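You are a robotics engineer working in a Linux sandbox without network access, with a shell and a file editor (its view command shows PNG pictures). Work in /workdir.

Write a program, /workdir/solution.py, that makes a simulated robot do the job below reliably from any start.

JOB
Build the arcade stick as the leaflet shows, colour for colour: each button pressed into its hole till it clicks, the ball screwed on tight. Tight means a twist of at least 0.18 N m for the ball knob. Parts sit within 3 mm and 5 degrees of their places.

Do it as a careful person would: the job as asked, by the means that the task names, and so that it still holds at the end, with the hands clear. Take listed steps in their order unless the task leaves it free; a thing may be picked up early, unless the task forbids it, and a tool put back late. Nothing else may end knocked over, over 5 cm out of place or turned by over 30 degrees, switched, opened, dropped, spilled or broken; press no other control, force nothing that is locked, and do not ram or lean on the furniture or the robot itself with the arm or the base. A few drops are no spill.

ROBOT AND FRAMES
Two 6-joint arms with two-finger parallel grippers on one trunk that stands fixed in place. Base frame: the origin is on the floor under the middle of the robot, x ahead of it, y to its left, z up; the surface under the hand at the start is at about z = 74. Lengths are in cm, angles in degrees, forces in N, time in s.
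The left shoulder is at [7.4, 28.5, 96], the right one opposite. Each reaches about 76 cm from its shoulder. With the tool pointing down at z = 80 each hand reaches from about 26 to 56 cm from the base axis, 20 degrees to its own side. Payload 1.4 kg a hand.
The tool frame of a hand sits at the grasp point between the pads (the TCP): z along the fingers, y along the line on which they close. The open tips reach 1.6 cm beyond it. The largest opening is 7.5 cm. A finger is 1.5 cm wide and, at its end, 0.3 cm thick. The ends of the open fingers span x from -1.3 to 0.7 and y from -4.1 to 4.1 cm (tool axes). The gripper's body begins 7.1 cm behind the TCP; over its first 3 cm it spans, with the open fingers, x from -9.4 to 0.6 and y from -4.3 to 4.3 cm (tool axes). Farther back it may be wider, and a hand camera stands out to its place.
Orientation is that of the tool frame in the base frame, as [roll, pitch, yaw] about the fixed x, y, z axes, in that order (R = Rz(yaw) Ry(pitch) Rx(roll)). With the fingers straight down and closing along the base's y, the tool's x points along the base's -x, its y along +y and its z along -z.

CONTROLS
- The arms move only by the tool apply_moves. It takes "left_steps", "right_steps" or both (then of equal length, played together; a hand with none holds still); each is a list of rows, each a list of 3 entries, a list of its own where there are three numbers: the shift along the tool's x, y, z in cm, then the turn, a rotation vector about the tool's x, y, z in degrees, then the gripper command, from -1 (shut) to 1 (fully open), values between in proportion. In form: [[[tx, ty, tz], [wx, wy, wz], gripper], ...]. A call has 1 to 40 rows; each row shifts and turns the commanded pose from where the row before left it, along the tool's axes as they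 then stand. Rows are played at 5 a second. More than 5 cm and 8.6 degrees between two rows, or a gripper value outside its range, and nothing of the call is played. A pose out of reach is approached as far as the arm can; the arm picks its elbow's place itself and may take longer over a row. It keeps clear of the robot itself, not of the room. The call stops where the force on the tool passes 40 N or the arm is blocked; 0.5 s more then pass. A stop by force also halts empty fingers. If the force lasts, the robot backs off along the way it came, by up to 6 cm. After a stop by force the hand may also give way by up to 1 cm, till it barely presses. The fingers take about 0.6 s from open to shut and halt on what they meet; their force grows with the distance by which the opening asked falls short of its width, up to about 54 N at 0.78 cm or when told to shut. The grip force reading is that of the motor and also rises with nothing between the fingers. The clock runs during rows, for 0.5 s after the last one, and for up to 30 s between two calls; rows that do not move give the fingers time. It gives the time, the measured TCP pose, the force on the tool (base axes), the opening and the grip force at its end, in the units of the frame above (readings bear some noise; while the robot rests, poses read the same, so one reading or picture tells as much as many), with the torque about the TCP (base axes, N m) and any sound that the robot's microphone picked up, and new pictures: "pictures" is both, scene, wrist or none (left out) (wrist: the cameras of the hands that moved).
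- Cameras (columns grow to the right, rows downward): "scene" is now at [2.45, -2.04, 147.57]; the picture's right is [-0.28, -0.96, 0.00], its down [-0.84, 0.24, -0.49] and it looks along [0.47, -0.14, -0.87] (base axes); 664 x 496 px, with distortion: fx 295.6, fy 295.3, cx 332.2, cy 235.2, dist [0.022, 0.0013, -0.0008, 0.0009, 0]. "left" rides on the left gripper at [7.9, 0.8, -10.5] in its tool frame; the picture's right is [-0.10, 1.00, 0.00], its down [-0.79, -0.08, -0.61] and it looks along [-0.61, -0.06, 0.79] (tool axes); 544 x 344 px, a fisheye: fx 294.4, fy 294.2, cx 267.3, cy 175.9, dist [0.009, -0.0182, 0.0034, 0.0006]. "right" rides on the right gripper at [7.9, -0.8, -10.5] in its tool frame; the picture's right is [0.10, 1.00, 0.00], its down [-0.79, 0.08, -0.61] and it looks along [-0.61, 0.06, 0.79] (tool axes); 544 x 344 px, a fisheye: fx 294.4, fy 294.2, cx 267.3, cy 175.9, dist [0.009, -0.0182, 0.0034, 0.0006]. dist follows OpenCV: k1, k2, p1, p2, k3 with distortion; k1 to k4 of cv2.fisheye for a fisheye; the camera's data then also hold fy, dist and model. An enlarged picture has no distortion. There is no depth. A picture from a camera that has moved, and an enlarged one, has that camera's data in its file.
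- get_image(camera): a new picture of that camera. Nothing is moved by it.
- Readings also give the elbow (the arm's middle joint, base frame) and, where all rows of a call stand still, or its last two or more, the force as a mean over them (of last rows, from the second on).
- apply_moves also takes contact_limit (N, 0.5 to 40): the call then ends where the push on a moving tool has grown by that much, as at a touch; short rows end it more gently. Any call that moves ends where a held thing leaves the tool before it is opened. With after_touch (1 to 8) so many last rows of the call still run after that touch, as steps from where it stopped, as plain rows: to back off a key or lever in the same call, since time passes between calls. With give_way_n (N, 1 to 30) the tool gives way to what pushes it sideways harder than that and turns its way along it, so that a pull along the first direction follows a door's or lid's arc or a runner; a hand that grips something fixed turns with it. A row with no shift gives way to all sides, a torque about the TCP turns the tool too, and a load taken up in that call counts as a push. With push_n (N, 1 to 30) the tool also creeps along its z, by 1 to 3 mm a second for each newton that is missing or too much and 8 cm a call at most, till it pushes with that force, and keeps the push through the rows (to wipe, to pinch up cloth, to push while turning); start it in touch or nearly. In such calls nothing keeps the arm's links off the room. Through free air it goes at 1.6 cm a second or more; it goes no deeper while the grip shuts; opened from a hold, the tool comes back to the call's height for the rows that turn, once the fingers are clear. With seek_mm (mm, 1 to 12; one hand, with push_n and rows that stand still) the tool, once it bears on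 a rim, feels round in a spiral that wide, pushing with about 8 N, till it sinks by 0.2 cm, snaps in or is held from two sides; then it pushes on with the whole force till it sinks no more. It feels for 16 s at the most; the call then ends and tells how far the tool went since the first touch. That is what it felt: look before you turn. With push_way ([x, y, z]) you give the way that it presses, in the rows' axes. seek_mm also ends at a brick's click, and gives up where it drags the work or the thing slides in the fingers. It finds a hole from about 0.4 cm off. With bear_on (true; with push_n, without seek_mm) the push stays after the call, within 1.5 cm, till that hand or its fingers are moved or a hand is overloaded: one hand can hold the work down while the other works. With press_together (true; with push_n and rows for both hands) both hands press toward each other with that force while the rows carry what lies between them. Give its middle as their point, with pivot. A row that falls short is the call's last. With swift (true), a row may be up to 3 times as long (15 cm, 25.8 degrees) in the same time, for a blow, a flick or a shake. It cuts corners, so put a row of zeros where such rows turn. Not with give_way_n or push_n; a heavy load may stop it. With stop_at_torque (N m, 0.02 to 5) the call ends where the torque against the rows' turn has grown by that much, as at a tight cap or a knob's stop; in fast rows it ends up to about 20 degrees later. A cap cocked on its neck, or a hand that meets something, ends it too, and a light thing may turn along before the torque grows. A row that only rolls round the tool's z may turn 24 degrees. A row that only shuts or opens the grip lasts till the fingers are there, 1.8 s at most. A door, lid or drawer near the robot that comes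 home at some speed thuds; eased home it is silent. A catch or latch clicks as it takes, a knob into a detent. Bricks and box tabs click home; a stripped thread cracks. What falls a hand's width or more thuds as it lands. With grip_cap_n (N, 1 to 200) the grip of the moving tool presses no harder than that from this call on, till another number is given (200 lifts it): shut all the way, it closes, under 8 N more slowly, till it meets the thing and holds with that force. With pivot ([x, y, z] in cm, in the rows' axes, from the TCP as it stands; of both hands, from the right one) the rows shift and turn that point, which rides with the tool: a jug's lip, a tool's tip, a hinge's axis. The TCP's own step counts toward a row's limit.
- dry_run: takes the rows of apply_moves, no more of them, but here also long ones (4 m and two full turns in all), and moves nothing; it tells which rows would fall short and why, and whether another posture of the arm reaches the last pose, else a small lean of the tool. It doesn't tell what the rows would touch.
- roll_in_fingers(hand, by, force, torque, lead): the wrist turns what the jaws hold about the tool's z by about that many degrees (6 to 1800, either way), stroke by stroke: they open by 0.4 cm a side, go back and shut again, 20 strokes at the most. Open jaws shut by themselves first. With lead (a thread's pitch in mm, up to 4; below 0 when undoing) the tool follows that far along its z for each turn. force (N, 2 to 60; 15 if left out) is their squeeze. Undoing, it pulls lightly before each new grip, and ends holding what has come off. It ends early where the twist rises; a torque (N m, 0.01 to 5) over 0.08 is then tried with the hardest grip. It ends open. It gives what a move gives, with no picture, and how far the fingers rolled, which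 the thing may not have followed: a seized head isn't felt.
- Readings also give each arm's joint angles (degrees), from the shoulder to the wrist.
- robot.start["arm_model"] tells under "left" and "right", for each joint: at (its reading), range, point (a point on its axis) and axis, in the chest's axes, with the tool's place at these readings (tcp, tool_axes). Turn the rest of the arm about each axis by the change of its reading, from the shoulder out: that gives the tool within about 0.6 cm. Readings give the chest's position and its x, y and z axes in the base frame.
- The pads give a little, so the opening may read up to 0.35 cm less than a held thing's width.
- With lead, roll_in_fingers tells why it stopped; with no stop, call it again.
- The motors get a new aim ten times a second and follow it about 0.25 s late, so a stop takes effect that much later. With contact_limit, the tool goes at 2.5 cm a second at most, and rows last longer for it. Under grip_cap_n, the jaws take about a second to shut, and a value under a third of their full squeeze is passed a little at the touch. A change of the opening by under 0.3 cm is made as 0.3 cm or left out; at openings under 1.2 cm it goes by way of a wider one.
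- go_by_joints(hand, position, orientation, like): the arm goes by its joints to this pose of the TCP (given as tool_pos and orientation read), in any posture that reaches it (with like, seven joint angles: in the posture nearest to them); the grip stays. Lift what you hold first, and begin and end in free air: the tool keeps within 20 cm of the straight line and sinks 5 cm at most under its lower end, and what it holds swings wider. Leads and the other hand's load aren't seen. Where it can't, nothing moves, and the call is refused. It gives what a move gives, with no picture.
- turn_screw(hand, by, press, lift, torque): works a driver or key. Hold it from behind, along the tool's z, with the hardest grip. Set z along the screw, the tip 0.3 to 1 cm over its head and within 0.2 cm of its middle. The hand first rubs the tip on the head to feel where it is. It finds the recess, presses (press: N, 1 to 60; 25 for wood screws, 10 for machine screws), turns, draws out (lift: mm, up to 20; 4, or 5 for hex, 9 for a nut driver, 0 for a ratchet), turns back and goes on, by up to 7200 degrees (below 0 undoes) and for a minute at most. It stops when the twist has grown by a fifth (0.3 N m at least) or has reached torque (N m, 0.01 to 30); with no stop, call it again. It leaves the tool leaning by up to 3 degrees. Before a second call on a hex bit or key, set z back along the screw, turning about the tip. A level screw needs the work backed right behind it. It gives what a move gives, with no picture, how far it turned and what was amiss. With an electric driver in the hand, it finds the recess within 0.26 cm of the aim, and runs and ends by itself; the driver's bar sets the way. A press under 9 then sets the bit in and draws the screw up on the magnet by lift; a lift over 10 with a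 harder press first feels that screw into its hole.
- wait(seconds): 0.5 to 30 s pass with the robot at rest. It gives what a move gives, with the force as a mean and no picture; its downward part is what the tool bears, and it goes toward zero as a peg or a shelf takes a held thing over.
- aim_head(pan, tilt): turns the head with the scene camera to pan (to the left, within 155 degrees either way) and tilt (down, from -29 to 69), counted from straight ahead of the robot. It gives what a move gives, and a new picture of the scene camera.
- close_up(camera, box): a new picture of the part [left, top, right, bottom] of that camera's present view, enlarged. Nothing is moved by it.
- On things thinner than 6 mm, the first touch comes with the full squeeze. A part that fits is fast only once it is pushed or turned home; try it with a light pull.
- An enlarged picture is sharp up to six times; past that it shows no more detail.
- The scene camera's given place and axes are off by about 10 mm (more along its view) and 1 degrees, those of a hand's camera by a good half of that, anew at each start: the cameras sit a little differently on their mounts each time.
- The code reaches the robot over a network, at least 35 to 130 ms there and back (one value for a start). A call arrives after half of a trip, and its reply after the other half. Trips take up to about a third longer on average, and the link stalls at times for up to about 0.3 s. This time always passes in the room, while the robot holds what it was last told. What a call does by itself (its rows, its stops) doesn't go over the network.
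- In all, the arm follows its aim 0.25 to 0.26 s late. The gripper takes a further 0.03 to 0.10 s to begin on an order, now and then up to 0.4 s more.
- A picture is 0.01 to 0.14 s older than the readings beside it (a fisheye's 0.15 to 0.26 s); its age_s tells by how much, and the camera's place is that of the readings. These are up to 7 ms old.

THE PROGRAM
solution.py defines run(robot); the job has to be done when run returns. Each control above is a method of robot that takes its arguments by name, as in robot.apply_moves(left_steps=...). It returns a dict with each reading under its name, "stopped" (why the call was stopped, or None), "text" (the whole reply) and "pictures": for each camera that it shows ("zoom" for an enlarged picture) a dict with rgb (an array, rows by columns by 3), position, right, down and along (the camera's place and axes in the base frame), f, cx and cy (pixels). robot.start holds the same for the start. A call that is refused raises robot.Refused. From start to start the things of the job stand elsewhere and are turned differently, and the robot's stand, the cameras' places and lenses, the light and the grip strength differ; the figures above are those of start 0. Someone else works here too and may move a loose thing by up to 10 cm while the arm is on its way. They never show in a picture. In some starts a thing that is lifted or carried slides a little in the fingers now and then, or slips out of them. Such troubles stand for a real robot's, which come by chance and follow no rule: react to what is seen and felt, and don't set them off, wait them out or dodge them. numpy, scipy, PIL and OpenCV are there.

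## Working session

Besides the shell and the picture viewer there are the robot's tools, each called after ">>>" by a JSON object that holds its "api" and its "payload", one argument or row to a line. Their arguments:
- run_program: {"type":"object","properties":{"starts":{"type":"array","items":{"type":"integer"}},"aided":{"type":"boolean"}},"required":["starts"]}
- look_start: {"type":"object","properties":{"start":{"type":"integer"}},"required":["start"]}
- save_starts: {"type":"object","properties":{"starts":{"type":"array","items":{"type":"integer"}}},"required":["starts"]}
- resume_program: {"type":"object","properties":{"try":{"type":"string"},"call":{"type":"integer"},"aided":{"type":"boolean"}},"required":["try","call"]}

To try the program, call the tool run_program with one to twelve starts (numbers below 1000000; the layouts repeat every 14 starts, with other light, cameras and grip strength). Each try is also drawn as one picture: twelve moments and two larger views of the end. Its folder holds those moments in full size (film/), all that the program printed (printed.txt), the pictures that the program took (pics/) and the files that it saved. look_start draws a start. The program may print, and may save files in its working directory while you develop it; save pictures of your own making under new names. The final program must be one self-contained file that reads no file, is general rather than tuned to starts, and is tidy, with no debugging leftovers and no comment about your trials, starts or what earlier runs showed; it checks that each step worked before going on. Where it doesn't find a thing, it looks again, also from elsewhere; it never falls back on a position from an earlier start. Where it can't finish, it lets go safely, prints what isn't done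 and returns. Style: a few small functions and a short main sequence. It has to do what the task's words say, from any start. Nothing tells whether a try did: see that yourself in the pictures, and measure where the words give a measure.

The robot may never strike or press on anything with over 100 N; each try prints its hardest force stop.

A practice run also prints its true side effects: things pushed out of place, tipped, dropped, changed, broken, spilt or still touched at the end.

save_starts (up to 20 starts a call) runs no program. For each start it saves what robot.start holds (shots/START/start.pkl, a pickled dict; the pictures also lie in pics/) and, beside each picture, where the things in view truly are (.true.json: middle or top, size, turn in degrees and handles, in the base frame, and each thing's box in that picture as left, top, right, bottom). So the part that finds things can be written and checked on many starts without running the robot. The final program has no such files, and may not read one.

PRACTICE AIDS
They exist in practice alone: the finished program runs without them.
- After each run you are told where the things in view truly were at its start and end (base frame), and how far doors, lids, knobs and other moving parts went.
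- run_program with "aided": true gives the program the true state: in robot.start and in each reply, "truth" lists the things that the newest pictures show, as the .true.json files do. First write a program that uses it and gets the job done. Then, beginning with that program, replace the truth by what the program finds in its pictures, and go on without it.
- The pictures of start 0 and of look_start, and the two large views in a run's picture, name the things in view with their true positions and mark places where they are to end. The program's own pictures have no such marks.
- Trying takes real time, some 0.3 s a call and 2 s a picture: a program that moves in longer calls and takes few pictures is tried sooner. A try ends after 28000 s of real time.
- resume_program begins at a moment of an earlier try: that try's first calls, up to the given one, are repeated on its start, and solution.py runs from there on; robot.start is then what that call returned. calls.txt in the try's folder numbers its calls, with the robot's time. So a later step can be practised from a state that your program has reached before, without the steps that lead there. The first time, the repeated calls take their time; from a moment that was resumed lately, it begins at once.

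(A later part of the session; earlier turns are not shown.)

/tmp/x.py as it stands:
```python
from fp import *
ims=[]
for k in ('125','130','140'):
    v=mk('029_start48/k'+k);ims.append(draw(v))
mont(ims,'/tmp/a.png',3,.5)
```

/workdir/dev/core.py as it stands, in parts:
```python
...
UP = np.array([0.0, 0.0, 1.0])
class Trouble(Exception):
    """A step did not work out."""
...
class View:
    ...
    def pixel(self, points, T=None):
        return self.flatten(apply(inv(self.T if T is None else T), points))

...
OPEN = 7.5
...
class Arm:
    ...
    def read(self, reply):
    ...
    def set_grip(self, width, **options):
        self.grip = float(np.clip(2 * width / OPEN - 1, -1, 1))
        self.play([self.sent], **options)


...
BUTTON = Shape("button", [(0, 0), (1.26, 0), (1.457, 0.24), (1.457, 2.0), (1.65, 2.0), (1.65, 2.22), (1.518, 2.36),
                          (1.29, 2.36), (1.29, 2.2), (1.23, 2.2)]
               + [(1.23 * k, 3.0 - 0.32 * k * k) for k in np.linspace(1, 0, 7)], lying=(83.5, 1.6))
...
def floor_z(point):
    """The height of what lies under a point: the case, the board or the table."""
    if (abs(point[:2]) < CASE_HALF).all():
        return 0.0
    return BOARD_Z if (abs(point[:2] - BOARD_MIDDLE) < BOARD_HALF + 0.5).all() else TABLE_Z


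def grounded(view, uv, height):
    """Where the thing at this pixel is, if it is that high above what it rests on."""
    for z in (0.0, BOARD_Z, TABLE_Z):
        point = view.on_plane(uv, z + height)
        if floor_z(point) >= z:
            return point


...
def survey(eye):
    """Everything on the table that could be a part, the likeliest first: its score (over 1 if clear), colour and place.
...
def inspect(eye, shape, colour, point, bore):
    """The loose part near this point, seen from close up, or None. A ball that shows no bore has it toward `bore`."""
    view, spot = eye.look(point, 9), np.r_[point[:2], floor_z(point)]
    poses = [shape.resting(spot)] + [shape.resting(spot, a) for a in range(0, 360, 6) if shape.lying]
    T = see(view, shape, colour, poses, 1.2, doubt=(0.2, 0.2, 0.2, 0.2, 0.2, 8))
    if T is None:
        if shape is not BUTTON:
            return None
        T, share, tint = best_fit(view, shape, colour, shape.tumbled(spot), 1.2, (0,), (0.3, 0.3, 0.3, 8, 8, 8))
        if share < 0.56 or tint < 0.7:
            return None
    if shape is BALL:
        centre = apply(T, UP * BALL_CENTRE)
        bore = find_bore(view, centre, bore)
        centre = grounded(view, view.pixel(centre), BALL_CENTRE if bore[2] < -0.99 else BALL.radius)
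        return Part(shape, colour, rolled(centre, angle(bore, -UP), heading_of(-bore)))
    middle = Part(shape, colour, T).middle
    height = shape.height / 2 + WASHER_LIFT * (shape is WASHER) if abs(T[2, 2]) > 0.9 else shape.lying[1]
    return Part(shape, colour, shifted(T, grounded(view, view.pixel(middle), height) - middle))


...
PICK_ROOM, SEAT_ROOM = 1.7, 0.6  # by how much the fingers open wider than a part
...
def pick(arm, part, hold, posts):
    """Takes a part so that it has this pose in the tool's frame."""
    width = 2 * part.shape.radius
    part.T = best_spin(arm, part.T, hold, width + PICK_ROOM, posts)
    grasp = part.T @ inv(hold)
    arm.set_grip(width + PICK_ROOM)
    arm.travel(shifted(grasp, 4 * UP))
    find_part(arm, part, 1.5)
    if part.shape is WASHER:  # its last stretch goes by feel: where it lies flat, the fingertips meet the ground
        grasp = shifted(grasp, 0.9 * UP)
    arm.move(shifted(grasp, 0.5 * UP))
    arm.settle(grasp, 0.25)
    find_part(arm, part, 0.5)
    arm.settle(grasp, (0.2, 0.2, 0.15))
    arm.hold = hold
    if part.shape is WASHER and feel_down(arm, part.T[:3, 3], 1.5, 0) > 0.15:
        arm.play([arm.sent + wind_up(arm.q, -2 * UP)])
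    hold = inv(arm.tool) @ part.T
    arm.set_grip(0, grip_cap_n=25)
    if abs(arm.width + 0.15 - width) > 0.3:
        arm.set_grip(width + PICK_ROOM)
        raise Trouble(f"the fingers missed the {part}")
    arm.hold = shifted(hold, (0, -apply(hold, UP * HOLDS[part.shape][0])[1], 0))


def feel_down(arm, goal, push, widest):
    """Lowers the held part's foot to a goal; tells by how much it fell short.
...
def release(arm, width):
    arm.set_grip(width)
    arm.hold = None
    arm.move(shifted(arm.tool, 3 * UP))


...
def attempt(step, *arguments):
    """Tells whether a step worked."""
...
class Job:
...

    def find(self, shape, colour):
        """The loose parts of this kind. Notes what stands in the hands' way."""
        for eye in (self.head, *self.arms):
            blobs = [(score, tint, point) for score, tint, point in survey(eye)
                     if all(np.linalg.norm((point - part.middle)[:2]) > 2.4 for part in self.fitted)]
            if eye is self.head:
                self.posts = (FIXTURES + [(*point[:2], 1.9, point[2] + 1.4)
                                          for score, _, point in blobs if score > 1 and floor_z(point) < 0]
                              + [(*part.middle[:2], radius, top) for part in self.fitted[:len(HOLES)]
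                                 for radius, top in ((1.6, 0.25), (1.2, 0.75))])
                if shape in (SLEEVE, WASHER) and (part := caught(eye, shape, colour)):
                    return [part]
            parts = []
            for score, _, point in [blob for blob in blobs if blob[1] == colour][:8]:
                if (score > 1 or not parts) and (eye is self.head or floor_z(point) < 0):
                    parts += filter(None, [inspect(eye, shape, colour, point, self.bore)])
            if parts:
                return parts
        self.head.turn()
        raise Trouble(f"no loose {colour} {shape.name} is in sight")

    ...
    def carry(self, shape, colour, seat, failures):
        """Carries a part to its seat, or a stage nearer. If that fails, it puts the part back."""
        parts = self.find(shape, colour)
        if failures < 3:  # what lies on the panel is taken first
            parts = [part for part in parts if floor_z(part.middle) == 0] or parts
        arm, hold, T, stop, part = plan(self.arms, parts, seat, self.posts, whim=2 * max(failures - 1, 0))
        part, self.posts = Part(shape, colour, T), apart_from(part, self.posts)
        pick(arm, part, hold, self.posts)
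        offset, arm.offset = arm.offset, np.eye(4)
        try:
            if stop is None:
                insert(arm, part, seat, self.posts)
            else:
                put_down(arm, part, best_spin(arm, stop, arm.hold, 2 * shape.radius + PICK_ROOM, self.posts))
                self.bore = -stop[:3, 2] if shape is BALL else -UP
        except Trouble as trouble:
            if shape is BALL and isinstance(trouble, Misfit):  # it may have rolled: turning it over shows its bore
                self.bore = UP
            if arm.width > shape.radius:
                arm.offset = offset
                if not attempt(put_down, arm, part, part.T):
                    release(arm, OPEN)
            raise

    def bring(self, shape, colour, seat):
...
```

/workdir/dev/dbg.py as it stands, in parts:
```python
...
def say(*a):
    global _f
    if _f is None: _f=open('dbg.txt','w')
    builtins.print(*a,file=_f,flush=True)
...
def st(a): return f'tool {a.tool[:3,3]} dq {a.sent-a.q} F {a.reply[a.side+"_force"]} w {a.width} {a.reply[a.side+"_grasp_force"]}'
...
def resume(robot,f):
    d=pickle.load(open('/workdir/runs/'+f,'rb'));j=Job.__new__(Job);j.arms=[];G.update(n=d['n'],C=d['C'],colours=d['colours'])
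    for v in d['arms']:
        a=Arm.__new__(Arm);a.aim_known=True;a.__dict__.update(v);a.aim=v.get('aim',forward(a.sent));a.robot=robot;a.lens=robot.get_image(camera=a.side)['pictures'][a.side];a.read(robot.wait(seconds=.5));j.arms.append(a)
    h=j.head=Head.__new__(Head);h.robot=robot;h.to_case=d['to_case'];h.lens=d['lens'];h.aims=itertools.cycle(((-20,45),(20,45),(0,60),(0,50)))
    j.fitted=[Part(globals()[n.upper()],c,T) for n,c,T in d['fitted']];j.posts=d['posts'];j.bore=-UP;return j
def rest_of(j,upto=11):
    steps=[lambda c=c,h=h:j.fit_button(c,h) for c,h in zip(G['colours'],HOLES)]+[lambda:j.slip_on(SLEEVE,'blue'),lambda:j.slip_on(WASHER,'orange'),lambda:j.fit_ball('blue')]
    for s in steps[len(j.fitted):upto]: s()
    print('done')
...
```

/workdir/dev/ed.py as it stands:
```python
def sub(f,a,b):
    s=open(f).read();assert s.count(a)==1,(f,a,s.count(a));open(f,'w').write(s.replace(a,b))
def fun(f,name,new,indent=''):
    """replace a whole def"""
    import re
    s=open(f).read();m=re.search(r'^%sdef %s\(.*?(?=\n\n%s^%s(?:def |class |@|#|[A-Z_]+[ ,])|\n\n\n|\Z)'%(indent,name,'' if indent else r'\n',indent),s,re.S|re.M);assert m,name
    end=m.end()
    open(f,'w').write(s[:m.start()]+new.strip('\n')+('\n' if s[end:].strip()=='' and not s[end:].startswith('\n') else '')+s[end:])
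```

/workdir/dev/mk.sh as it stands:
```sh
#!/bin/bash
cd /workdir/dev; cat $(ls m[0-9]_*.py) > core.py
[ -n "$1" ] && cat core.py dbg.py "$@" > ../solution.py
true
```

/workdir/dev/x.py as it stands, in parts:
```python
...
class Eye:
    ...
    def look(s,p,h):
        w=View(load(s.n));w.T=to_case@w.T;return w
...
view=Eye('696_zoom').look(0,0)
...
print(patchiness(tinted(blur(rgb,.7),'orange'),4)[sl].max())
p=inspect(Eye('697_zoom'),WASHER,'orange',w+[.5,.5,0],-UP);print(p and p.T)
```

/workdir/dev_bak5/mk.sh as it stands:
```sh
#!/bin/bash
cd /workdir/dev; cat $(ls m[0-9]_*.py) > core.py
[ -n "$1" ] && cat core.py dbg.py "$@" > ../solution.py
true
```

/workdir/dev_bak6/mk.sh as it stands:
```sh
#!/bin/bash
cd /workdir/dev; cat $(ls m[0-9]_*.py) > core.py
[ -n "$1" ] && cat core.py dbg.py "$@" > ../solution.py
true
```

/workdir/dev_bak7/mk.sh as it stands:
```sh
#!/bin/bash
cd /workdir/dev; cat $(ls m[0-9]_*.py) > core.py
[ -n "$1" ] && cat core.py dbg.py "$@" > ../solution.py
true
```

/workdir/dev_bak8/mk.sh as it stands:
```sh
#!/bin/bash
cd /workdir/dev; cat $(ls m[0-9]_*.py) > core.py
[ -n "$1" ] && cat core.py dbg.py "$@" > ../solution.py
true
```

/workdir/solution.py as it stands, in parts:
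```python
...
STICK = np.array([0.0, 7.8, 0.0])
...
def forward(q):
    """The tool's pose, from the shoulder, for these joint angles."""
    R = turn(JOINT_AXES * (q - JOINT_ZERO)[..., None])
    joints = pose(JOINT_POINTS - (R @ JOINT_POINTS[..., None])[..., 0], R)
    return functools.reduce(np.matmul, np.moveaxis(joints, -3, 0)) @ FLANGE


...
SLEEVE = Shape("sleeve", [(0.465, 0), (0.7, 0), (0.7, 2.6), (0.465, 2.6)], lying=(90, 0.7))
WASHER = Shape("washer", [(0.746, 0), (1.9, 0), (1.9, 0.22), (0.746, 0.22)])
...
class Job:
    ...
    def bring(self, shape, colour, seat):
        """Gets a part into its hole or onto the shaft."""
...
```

```bash
cd /workdir; rm -rf dev_bak10; mkdir dev_bak10; cp dev/m?_*.py dev/core.py dev_bak10/; cd dev; cat > e26.py <<'E'
from ed import *
sub('m8_job.py','''            blobs = [(score, tint, point) for score, tint, point in survey(eye)
                     if all(np.linalg.norm((point - part.middle)[:2]) > 2.4 for part in self.fitted)]
''','''            blobs = [(score, tint, point) for score, tint, point in survey(eye) if not self.is_fitted(tint, point)]
''')
sub('m8_job.py','''    def find(self, shape, colour):
''','''    def is_fitted(self, colour, point):
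        """Whether what looks like a part of this colour is one that has been fitted."""
        return any(np.linalg.norm((point - part.middle)[:2]) < 2.4
                   for part in self.fitted if part.shape is BUTTON or part.colour == colour)

    def find(self, shape, colour):
''')
sub('m8_job.py','''            if arm.width > shape.radius:
                arm.offset = offset
                if not attempt(put_down, arm, part, part.T):
                    release(arm, OPEN)
            raise
''','''            arm.offset, held = offset, arm.width > 1.4 * shape.radius
            if not (held and attempt(put_down, arm, part, part.T)):  # empty fingers may have shut on something else
                release(arm, 2 * shape.radius + SEAT_ROOM)
            raise
''')
sub('m5_scene.py','''    view, spot = eye.look(point, 9), np.r_[point[:2], floor_z(point)]
''','''    view = eye.look(point, 9)
    spot = grounded(view, view.pixel(point), shape.height / 2) - UP * shape.height / 2
''')
s=open('m7_hand.py').read();open('m7_hand.py','w').write(s.rstrip('\n')+'\n\n\n')
E
python3 e26.py && ./mk.sh full.py && python3 -m py_compile ../solution.py && diff ../dev_bak10/core.py core.py; sed -i 's/w+\[.5,.5,0\]/np.array([1.49,6.81,1.8])/' x.py; python3 x.py | tail -4
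```

```text
908c908,909
<     view, spot = eye.look(point, 9), np.r_[point[:2], floor_z(point)]
---
>     view = eye.look(point, 9)
>     spot = grounded(view, view.pixel(point), shape.height / 2) - UP * shape.height / 2
1336a1338,1339
> 
> 
1378a1382,1386
>     def is_fitted(self, colour, point):
>         """Whether what looks like a part of this colour is one that has been fitted."""
>         return any(np.linalg.norm((point - part.middle)[:2]) < 2.4
>                    for part in self.fitted if part.shape is BUTTON or part.colour == colour)
> 
1382,1383c1390
<             blobs = [(score, tint, point) for score, tint, point in survey(eye)
<                      if all(np.linalg.norm((point - part.middle)[:2]) > 2.4 for part in self.fitted)]
---
>             blobs = [(score, tint, point) for score, tint, point in survey(eye) if not self.is_fitted(tint, point)]
1424,1427c1431,1433
<             if arm.width > shape.radius:
<                 arm.offset = offset
<                 if not attempt(put_down, arm, part, part.T):
<                     release(arm, OPEN)
---
>             arm.offset, held = offset, arm.width > 1.4 * shape.radius
>             if not (held and attempt(put_down, arm, part, part.T)):  # empty fingers may have shut on something else
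>                 release(arm, 2 * shape.radius + SEAT_ROOM)
[[ 1.   -0.   -0.    1.99]
 [-0.    1.   -0.    6.72]
 [ 0.    0.    1.    0.8 ]
 [ 0.    0.    0.    1.  ]]
```

>>> {"api": "run_program", "payload": {
  "starts": [133]
}}

```text
start 133: the program ran to its end; ended at 1401 s after 839 calls; force stops 0; side effects: none; picture: runs/046_start133/film.png
truly, at the start (base frame, cm): arcade stick case middle [58.0, -7.0, 79.2], turned -90.0 degrees; shaft sleeve middle [34.6, 5.7, 75.3], turned -70.0 degrees; dust washer middle [51.2, 17.0, 75.8], turned -90.0 degrees; arcade button middle [51.6, -38.6, 75.4], turned 166.0 degrees; arcade button middle [31.1, 0.1, 75.4], turned -148.0 degrees; arcade button middle [37.4, -3.9, 75.4], turned -95.0 degrees; arcade button middle [22.9, 4.6, 75.4], turned 91.0 degrees; arcade button middle [31.7, -25.3, 75.4], turned -172.0 degrees; arcade button middle [43.8, 16.3, 76.3], turned 173.0 degrees; arcade button middle [31.9, -10.1, 75.4], turned -123.0 degrees; arcade button middle [43.3, -29.6, 76.3], turned -62.0 degrees; ball knob middle [50.4, -31.6, 76.6], turned 120.0 degrees; arcade stick work board middle [57.2, -7.0, 74.8], turned -90.0 degrees
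truly, at the end (base frame, cm): arcade stick case middle [58.1, -7.1, 79.2], turned -90.0 degrees; shaft sleeve middle [58.2, 0.7, 81.2], turned -85.0 degrees; dust washer middle [58.2, 0.6, 80.0], turned -120.0 degrees; arcade button middle [59.7, -6.3, 79.3], turned -164.0 degrees; arcade button middle [60.9, -9.9, 79.3], turned 152.0 degrees; arcade button middle [60.9, -13.6, 79.3], turned -88.0 degrees; arcade button middle [57.0, -13.0, 79.3], turned -21.0 degrees; arcade button middle [55.8, -5.7, 79.3], turned 173.0 degrees; arcade button middle [57.0, -9.3, 79.3], turned 165.0 degrees; arcade button middle [60.1, -17.2, 79.3], turned -139.0 degrees; arcade button middle [56.2, -16.6, 79.3], turned -33.0 degrees; ball knob middle [58.2, 0.7, 84.1], turned 130.0 degrees; teal t-shirt middle [60.2, 37.0, 75.1], its own corners (two of the hem, then the upper outer ends) [[44.5, 32.4, 74.9], [44.5, 41.6, 75.0], [54.7, 47.0, 75.0], [54.7, 26.9, 75.0]], the middle of its top edge [41.9, 37.0, 74.2], 28% lying open
The arcade stick is built.
```

```bash
cd /workdir/runs/046_start133; awk '/^== blue sleeve/{p=1} /^== blue ball/{p=0} p' dbg.txt | cut -c1-900; ls ck*
```

```text
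== blue sleeve [0.  7.8 0. ] call 492 t 766.6 wall 1142
    k0 find_case marks 497 cam z 68.6 [ 0.    0.   -0.    0.01 -0.    0.01]
    k107 seated blue sleeve none 0.23 0.30 [0.   7.81 1.58] d [0.   0.01 0.38] tilt 3.0 
    survey b(-8,-24)10.3 b(-23,13)3.7 w(6,47)3.1 r(0,1)3.1 r(-2,-2)3.0 w(6,41)3.0 g(-3,2)2.9 g(2,-6)2.9 w(-2,-6)2.2 w(1,-10)2.1 y(1,-2)1.9 y(-4,-9)1.7 o(-7,24)1.2 o(-2,-2)1.0 o(-4,1)1.0 o(1,-6)1.0 o(-3,-9)1.0 o(0,1)1.0 o(2,-3)0.9 o(1,-10)0.8 o(-2,-6)0.8
    k108 caught blue sleeve none 0.29 0.08 [-0.32  7.92  3.28] d [-0.32  0.12 -0.47] tilt 45.1 
    k109 inspect blue sleeve none 0.36 0.92 [ -7.68 -25.05  -4.39] d [-0.4  -0.44 -0.59] tilt 90.1 
    k110 inspect blue sleeve OK 0.88 0.93 [-23.28  12.73  -4.92] d [-0.23 -0.27 -0.22] tilt 0.2 
  plan right lean 40 from [-23.37  12.72  -6.  ] to None
    k111 find_part blue sleeve OK 0.99 0.98 [-23.49  12.99  -4.67] d [-0.12  0.28  0.03] tilt 0.6 
    k112 find_part blue sleeve OK 0.91 0.78 [-23.38  12.68  -4.67] d [-0.   -0.03  0.03] tilt 0.2 
    picked tool [-24.07  12.19  -3.73] dq [-0.08  0.51 -0.08  0.16 -0.1   0.07] F [-0.1, 0.5, 0.3] w 1.29 24.4
    k113 find_panel marks 116 cam z 10.9 
      offset [ 0.03 -0.08 -0.06] [-0.05  0.34  0.07]
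    k114 find_hold blue sleeve OK 0.99 0.77 [0.03 8.03 7.3 ] d [0.11 0.07 0.02] tilt 1.6 
    k115 find_panel marks 154 cam z 8.7 
      offset [-0.01 -0.05 -0.15] [-0.17  0.31  0.01]
    k116 find_hold blue sleeve OK 0.95 0.78 [-0.24  7.72  5.24] d [-0.07 -0.05  0.03] tilt 0.6 
    feel 0.07 32 foot [0.03 0.05 0.2 ] | 3.5(1.7) 3.3(1.1) 3.0(1.0) 2.8(1.0) 2.9(1.4) 2.5(1.8,0.5:4) 2.5(1.0) 2.5(1.3) 2.5(1.1,0.5:4) 2.2(2.1,1:4) 2.2(1.1,0.5:3) 2.0(1.7,1:3) 1.9(0.8,0.5:2) 1.5(1.5,1:3) 1.6(1.6,0.5:4) 1.6(3.0) 1.1(1.1,0.5:2) 1.0(1.3) 0.9(1.3) 0.7(0.9) 0.7(1.0) 0.5(0.7,0.5:2) 0.5(0.6) 0.4(0.5,0.5:4) 0.3(0.6) 0.3(0.3,0.5:2) 0.3(0.8) 0.2(0.4,0.5:2) 0.2(0.3,1:2) 0.1(0.5,1.5:4) 0.1(0.3,2:4)
    k0 find_case marks 496 cam z 68.6 [ 0. -0.  0.  0. -0. -0.]
    k117 seated blue sleeve OK 0.83 0.81 [0.01 7.84 1.28] d [0.01 0.04 0.08] tilt 1.3 
== orange washer [0.  7.8 0. ] call 558 t 838.5 wall 1255
    k0 find_case marks 498 cam z 68.6 [-0.  0.  0.  0.  0.  0.]
    k118 seated orange washer none 0.18 0.00 [ 0.    7.84 -0.01] d [ 0.    0.04 -0.12] tilt 0.3 
    survey b(-8,-24)10.4 b(-1,8)5.5 w(6,47)3.1 r(0,1)3.1 r(-2,-2)3.1 w(6,41)3.0 g(2,-6)2.9 g(-3,2)2.8 w(-2,-6)2.2 w(1,-10)2.1 y(1,-2)1.9 y(-4,-8)1.7 o(-7,24)1.2 o(-2,-2)1.0 o(-3,-9)1.0 o(-4,1)1.0 o(1,-6)1.0 o(0,1)1.0 o(2,-3)0.9 o(1,-10)0.8 o(-2,-6)0.8
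    k119 caught orange washer none 0.32 0.00 [0.35 7.74 2.88] d [ 0.35 -0.06  0.32] tilt 44.7 
    k120 inspect orange washer OK 0.73 1.00 [-6.7  24.04 -4.31] d [-0.64 -0.23  0.68] tilt 0.4 
  plan left lean 36 from [-6.77 24.02 -4.3 ] to None
    k121 find_part orange washer OK 0.98 0.96 [-6.86 24.11 -4.09] d [-0.09  0.09  0.1 ] tilt 0.3 
    k122 find_part orange washer OK 1.00 0.55 [-6.79 24.03 -4.21] d [-0.02  0.01 -0.02] tilt 0.5 
    feel -0.0 5 foot [-0.   -0.05 -0.03] | 0.7(0.5) 0.4(0.6) 0.2(0.5) -0.0(0.5)
    picked tool [-7.47 23.99 -3.33] dq [-0.2   0.73 -0.09 -0.04  0.21 -0.28] F [0.5, -0.2, 1.6] w 3.7 24.3
    k123 find_panel marks 329 cam z 11.1 
      offset [ 0.01  0.01 -0.04] [-0.07  0.09 -0.06]
    k124 find_hold orange washer OK 0.99 0.99 [0.42 8.09 6.76] d [-0.02 -0.01  0.13] tilt 3.6 
    k125 find_panel marks 302 cam z 9.0 
      offset [ 0.02  0.01 -0.05] [-0.16  0.06 -0.1 ]
    k126 find_hold orange washer OK 0.99 0.97 [-0.04  7.78  4.63] d [ 0. -0. -0.] tilt 0.8 
    feel -0.08 15 foot [ 0.02 -0.04 -0.06] | 3.3(1.0) 2.9(0.5) 2.7(0.7) 2.4(0.6) 2.2(0.6) 1.9(1.1) 1.5(1.2) 1.4(0.6) 1.2(0.6) 1.1(0.7) 0.8(0.5) 0.5(0.6) 0.2(0.5) -0.1(0.4)
    k0 find_case marks 501 cam z 68.6 [ 0.    0.   -0.   -0.   -0.01  0.  ]
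    k127 seated orange washer OK 0.67 0.76 [0.   7.71 0.15] d [ 0.   -0.09  0.04] tilt 0.5 
== blue sleeve [0.  7.8 0. ] call 609 t 895.7 wall 1345
    k0 find_case marks 497 cam z 68.6 [ 0. -0.  0. -0.  0. -0.]
    k128 seated blue sleeve OK 0.75 0.26 [0.02 7.78 1.37] d [ 0.02 -0.02  0.17] tilt 3.4 
ck113.pkl
ck115.pkl
ck169.pkl
ck171.pkl
ck219.pkl
ck221.pkl
ck275.pkl
ck277.pkl
ck332.pkl
ck334.pkl
ck388.pkl
ck390.pkl
ck440.pkl
ck442.pkl
ck490.pkl
ck492.pkl
ck558.pkl
ck60.pkl
ck609.pkl
ck610.pkl
ck837.pkl
```

```bash
cd /workdir/dev; cat > r9.py <<'E'
def main(robot):
    j=resume(robot,'046_start133/ck558.pkl')
    a=j.arms[0];a.sent,a.aim,a.aim_known,a.grip=a.q,forward(a.q),False,-1.0
    say(st(a),'held',a.width>1.4*WASHER.radius)
    a.look(STICK+UP*2,20);j.head.look(STICK,8)
    release(a,2*WASHER.radius+SEAT_ROOM)
    rest_of(j,10)
    j.bring(SLEEVE,'blue',STICK)
E
./mk.sh r9.py && python3 -m py_compile ../solution.py && echo ok
```

```text
ok
```

>>> {"api": "resume_program", "payload": {
  "try": "045_start133",
  "call": 640
}}

```text
start 133: the program ran to its end; ended at 1102 s after 151 calls; force stops 0; side effects: none; picture: runs/047_start133/film.png
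truly, at the start (base frame, cm): arcade stick case middle [58.0, -7.0, 79.2], turned -90.0 degrees; shaft sleeve middle [34.6, 5.7, 75.3], turned -70.0 degrees; dust washer middle [51.2, 17.0, 75.8], turned -90.0 degrees; arcade button middle [51.6, -38.6, 75.4], turned 166.0 degrees; arcade button middle [31.1, 0.1, 75.4], turned -148.0 degrees; arcade button middle [37.4, -3.9, 75.4], turned -95.0 degrees; arcade button middle [22.9, 4.6, 75.4], turned 91.0 degrees; arcade button middle [31.7, -25.3, 75.4], turned -172.0 degrees; arcade button middle [43.8, 16.3, 76.3], turned 173.0 degrees; arcade button middle [31.9, -10.1, 75.4], turned -123.0 degrees; arcade button middle [43.3, -29.6, 76.3], turned -62.0 degrees; ball knob middle [50.4, -31.6, 76.6], turned 120.0 degrees; arcade stick work board middle [57.2, -7.0, 74.8], turned -90.0 degrees
truly, at the end (base frame, cm): arcade stick case middle [58.1, -7.1, 79.2], turned -90.0 degrees; shaft sleeve middle [58.1, 0.7, 81.2], turned -30.0 degrees; dust washer middle [58.0, 0.7, 80.0], turned 79.0 degrees; arcade button middle [59.7, -6.3, 79.3], turned -164.0 degrees; arcade button middle [60.9, -9.9, 79.3], turned -164.0 degrees; arcade button middle [60.9, -13.6, 79.3], turned -88.0 degrees; arcade button middle [57.0, -13.0, 79.3], turned -21.0 degrees; arcade button middle [55.8, -5.7, 79.3], turned 173.0 degrees; arcade button middle [57.0, -9.3, 79.3], turned 158.0 degrees; arcade button middle [60.0, -17.2, 79.3], turned -138.0 degrees; arcade button middle [56.1, -16.6, 79.3], turned -40.0 degrees; ball knob middle [50.4, -31.6, 76.6], turned 120.0 degrees; teal t-shirt middle [60.2, 37.0, 75.1], its own corners (two of the hem, then the upper outer ends) [[44.5, 32.4, 74.9], [44.5, 41.6, 75.0],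 [54.7, 47.0, 75.0], [54.7, 26.9, 75.0]], the middle of its top edge [41.9, 37.0, 74.2], 28% lying open
done
```

```bash
cd /workdir/runs/047_start133; cut -c1-700 dbg.txt; ls pics/*.png | xargs -n1 basename | tr '\n' ' '
```

```text
tool [-0.74  8.46  1.72] dq [0. 0. 0. 0. 0. 0.] F [-2.6, 0.9, 0.5] w 1.3 21.4 held False
== orange washer [0.  7.8 0. ] call 567 t 934.6 wall 15
    k0 find_case marks 482 cam z 68.5 [-0.25 -0.07 -0.19  0.02  0.11 -0.05]
    k1 seated orange washer none 0.19 0.04 [ 0.    7.84 -0.01] d [ 0.    0.04 -0.12] tilt 0.5 
    survey b(-7,-24)10.4 b(-1,8)4.9 r(0,1)3.1 w(6,41)3.1 w(6,48)3.0 r(-2,-2)3.0 g(-3,2)2.9 g(2,-6)2.8 w(-2,-6)2.2 w(1,-10)2.1 y(1,-2)2.0 y(-4,-8)1.7 o(-2,-2)1.0 o(0,1)1.0 o(-3,-9)1.0 o(-4,1)1.0 o(2,-6)1.0 o(2,-3)0.9 o(2,7)0.9 o(-2,-6)0.8 w(2,7)0.8 o(1,-10)0.8
    k2 caught orange washer none 0.33 0.38 [0.38 7.77 2.91] d [ 0.38 -0.03  0.35] tilt 45.5 
    k3 inspect orange washer OK 0.78 0.79 [2.64 6.68 0.14] d [-0.28 -0.02  0.03] tilt 0.2 
  plan right lean 36 from [2.   6.69 0.8 ] to None
    k4 find_part orange washer OK 0.88 0.96 [2.46 6.62 0.13] d [ 0.45 -0.07 -0.78] tilt 0.4 
      settle 9 [ 0.07 -0.13 -0.03]
    k5 find_part orange washer OK 0.93 0.97 [2.04 6.62 0.79] d [ 0.04 -0.07 -0.12] tilt 0.1 
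    feel 0.66 8 foot [0.12 0.25 0.73] | 0.8(2.0) 0.7(2.2) 0.7(2.1) 0.7(2.7) 0.7(2.7,0.5:3) 0.7(2.1,1:3) 0.7(1.7,1.5:2)
>>> Setback: the fingers missed the orange washer. 2:5[2.  6.9 1. ]
    k0 find_case marks 480 cam z 68.5 [-0.04  0.03  0.01  0.    0.04  0.12]
    k6 seated orange washer none 0.18 0.00 [ 0.    7.84 -0.03] d [ 0.    0.04 -0.14] tilt 0.6 
    survey b(-7,-24)10.3 b(-1,8)5.5 r(0,1)3.1 w(6,47)3.1 r(-2,-2)3.0 w(6,41)3.0 g(-3,2)2.9 g(2,-6)2.8 w(-2,-6)2.2 w(1,-10)2.1 y(1,-2)1.9 y(-4,-8)1.7 o(2,10)1.2 o(-2,-2)1.0 o(-4,1)1.0 o(0,1)1.0 o(-3,-9)1.0 o(2,-6)1.0 o(2,-3)0.9 o(1,-10)0.8 o(-2,-6)0.8
    k7 caught orange washer none 0.26 0.00 [-0.26  8.25  2.38] d [-0.26  0.45 -0.18] tilt 45.5 
    k8 inspect orange washer OK 0.92 0.97 [ 3.38 10.4   0.22] d [-0.25 -0.11  0.11] tilt 0.1 
  plan left lean 40 from [ 2.79 10.37  0.8 ] to None
    k9 find_part orange washer OK 0.95 0.98 [ 3.28 10.37 -0.02] d [ 0.49 -0.01 -0.93] tilt 0.2 
    k10 find_part orange washer OK 0.99 0.97 [ 2.73 10.36  0.92] d [-0.06 -0.02  0.01] tilt 0.0 
    feel 0.71 8 foot [ 0.28 -0.25  0.72] | 0.9(0.9) 0.7(1.5) 0.8(2.6) 0.8(3.1) 0.7(2.9,0.5:1) 0.8(2.7,1:0) 0.7(2.4,1.5:2)
>>> Setback: the fingers missed the orange washer. 2:4[ 3.  10.2  1. ]
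    k0 find_case marks 485 cam z 68.5 [ 0.01  0.   -0.02 -0.04  0.   -0.03]
    k11 seated orange washer none 0.20 0.00 [ 0.    7.84 -0.09] d [ 0.    0.04 -0.2 ] tilt 3.1 
    survey b(-7,-24)10.3 b(-1,8)5.1 r(0,1)3.1 w(6,41)3.1 w(6,48)3.0 r(-2,-2)3.0 g(-3,2)2.9 g(2,-6)2.9 w(-2,-6)2.2 w(1,-10)2.1 y(1,-2)1.9 y(-4,-8)1.7 o(1,11)1.2 o(0,1)1.0 o(-2,-2)1.0 o(-4,1)1.0 o(-3,-9)1.0 o(2,-6)1.0 o(2,-3)0.9 o(1,-10)0.8 o(-2,-6)0.8
    k12 caught orange washer none 0.33 0.04 [0.39 7.68 2.82] d [ 0.39 -0.12  0.26] tilt 44.8 
    k13 inspect orange washer OK 0.90 0.97 [ 1.96 11.22  0.2 ] d [-0.25 -0.14  0.09] tilt 0.5 
  plan left lean 36 from [ 1.38 11.18  0.8 ] to None
    k14 find_part orange washer OK 0.87 1.00 [ 1.85 11.21  0.01] d [ 0.47  0.03 -0.9 ] tilt 1.0 
    k15 find_part orange washer OK 0.98 1.00 [ 1.35 11.11  0.91] d [-0.03 -0.07 -0.  ] tilt 0.4 
    feel 0.68 8 foot [ 0.29 -0.08  0.72] | 0.9(1.9) 0.7(2.4) 0.7(2.7) 0.7(2.7) 0.7(2.3,0.5:3) 0.7(2.2,1:2) 0.7(1.8,1.5:2)
    picked tool [ 1.02 11.46  2.44] dq [-0.31  2.09 -0.71  1.87  0.7   0.07] F [-5.5, 2.1, 2.1] w 3.51 21.9
    k16 find_panel marks 306 cam z 10.4 
      offset [0.22 0.12 0.13] [-0.    0.13  0.15]
    k17 find_hold orange washer OK 0.99 0.98 [0.32 8.12 5.53] d [ 0.08 -0.06 -0.04] tilt 0.6 
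    k18 find_panel marks 301 cam z 9.5 
      offset [0.21 0.14 0.13] [-0.06  0.17  0.02]
    k19 find_hold orange washer OK 0.99 0.97 [0.01 7.67 4.66] d [ 0.01 -0.01 -0.01] tilt 0.3 
    feel -0.2 37 foot [-0.14  0.    0.05] | 3.6(1.9) 3.6(1.9) 3.3(1.1,0.5:1) 3.4(2.2) 2.6(2.4,0.5:1) 2.8(1.8) 3.0(1.1) 2.9(1.6,0.5:2) 2.8(0.8,1:3) 2.8(0.5,0.5:2) 2.5(2.0,1:0) 2.5(0.3,0.5:0) 2.5(0.3,1:2) 2.1(2.1,1.5:1) 1.9(0.8,1:3) 1.9(1.4,0.5:1) 1.8(2.3) 1.6(1.6) 1.4(0.7) 1.2(0.8) 1.2(0.7) 1.0(0.9,0.5:1) 1.0(0.7) 0.8(1.5,0.5:1) 0.9(1.0) 0.7(0.8,0.5:0) 0.5(1.4,1:1) 0.5(0.6,0.5:1) 0.4(0.2,1:2) 0.4(0.4,0.5:1) 0.3(0.6) 0.2(0.4,0.5:2) 0.2(0.6) 0.1(0.4) 0.2(0.6,0.5:0) -0.2(2.1,1:1)
    k0 find_case marks 497 cam z 68.6 [-0.01  0.01  0.01  0.02  0.01  0.02]
    k20 seated orange washer OK 0.66 0.74 [-0.    7.77  0.02] d [-0.   -0.03 -0.09] tilt 0.6 
>>> done 2:4[ 1.6 11.2  1. ]
== blue sleeve [0.  7.8 0. ] call 708 t 1101.9 wall 318
    k0 find_case marks 499 cam z 68.5 [-0. -0.  0.  0. -0.  0.]
    k21 seated blue sleeve OK 0.83 0.26 [0.01 7.8  1.29] d [0.01 0.   0.09] tilt 2.8 
end call 709 t 1101.9 wall 320
694_left.png 696_right.png 699_zoom.png 700_zoom.png 705_zoom.png 706_zoom.png 707_zoom.png 708_zoom.png 712_zoom.png 724_zoom.png 741_zoom.png 742_zoom.png 743_zoom.png 744_zoom.png 748_zoom.png 755_zoom.png 769_zoom.png 770_zoom.png 771_zoom.png 772_zoom.png 776_zoom.png 782_zoom.png 797_zoom.png 798_zoom.png 803_zoom.png 804_zoom.png 846_zoom.png 847_zoom.png 
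```

```bash
cd /workdir/dev; cat > e27.py <<'E'
from ed import *
sub('m7_hand.py','''    arm.set_grip(0, grip_cap_n=25)
    if abs(arm.width + 0.15 - width) > 0.3:
        arm.set_grip(width + PICK_ROOM)
        raise Trouble(f"the fingers missed the {part}")
''','''    try:
        arm.set_grip(0, grip_cap_n=25)
        if abs(arm.width + 0.15 - width) > 0.3:
            raise Trouble(f"the fingers missed the {part}")
    except Trouble:
        arm.set_grip(width + PICK_ROOM)
        raise
''')
E
python3 e27.py && ./mk.sh && cp core.py ../solution.py && python3 -m py_compile ../solution.py && echo ok; awk 'length>120' ../solution.py | wc -l; grep -c "open(\|pickle\|truth" ../solution.py; diff ../dev_bak10/core.py ../solution.py | head -60
```

```text
ok
0
0
908c908,909
<     view, spot = eye.look(point, 9), np.r_[point[:2], floor_z(point)]
---
>     view = eye.look(point, 9)
>     spot = grounded(view, view.pixel(point), shape.height / 2) - UP * shape.height / 2
1161,1162c1162,1166
<     arm.set_grip(0, grip_cap_n=25)
<     if abs(arm.width + 0.15 - width) > 0.3:
---
>     try:
>         arm.set_grip(0, grip_cap_n=25)
>         if abs(arm.width + 0.15 - width) > 0.3:
>             raise Trouble(f"the fingers missed the {part}")
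>     except Trouble:
1164c1168
<         raise Trouble(f"the fingers missed the {part}")
---
>         raise
1336a1341,1342
> 
> 
1378a1385,1389
>     def is_fitted(self, colour, point):
>         """Whether what looks like a part of this colour is one that has been fitted."""
>         return any(np.linalg.norm((point - part.middle)[:2]) < 2.4
>                    for part in self.fitted if part.shape is BUTTON or part.colour == colour)
> 
1382,1383c1393
<             blobs = [(score, tint, point) for score, tint, point in survey(eye)
<                      if all(np.linalg.norm((point - part.middle)[:2]) > 2.4 for part in self.fitted)]
---
>             blobs = [(score, tint, point) for score, tint, point in survey(eye) if not self.is_fitted(tint, point)]
1424,1427c1434,1436
<             if arm.width > shape.radius:
<                 arm.offset = offset
<                 if not attempt(put_down, arm, part, part.T):
<                     release(arm, OPEN)
---
>             arm.offset, held = offset, arm.width > 1.4 * shape.radius
>             if not (held and attempt(put_down, arm, part, part.T)):  # empty fingers may have shut on something else
>                 release(arm, 2 * shape.radius + SEAT_ROOM)
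```

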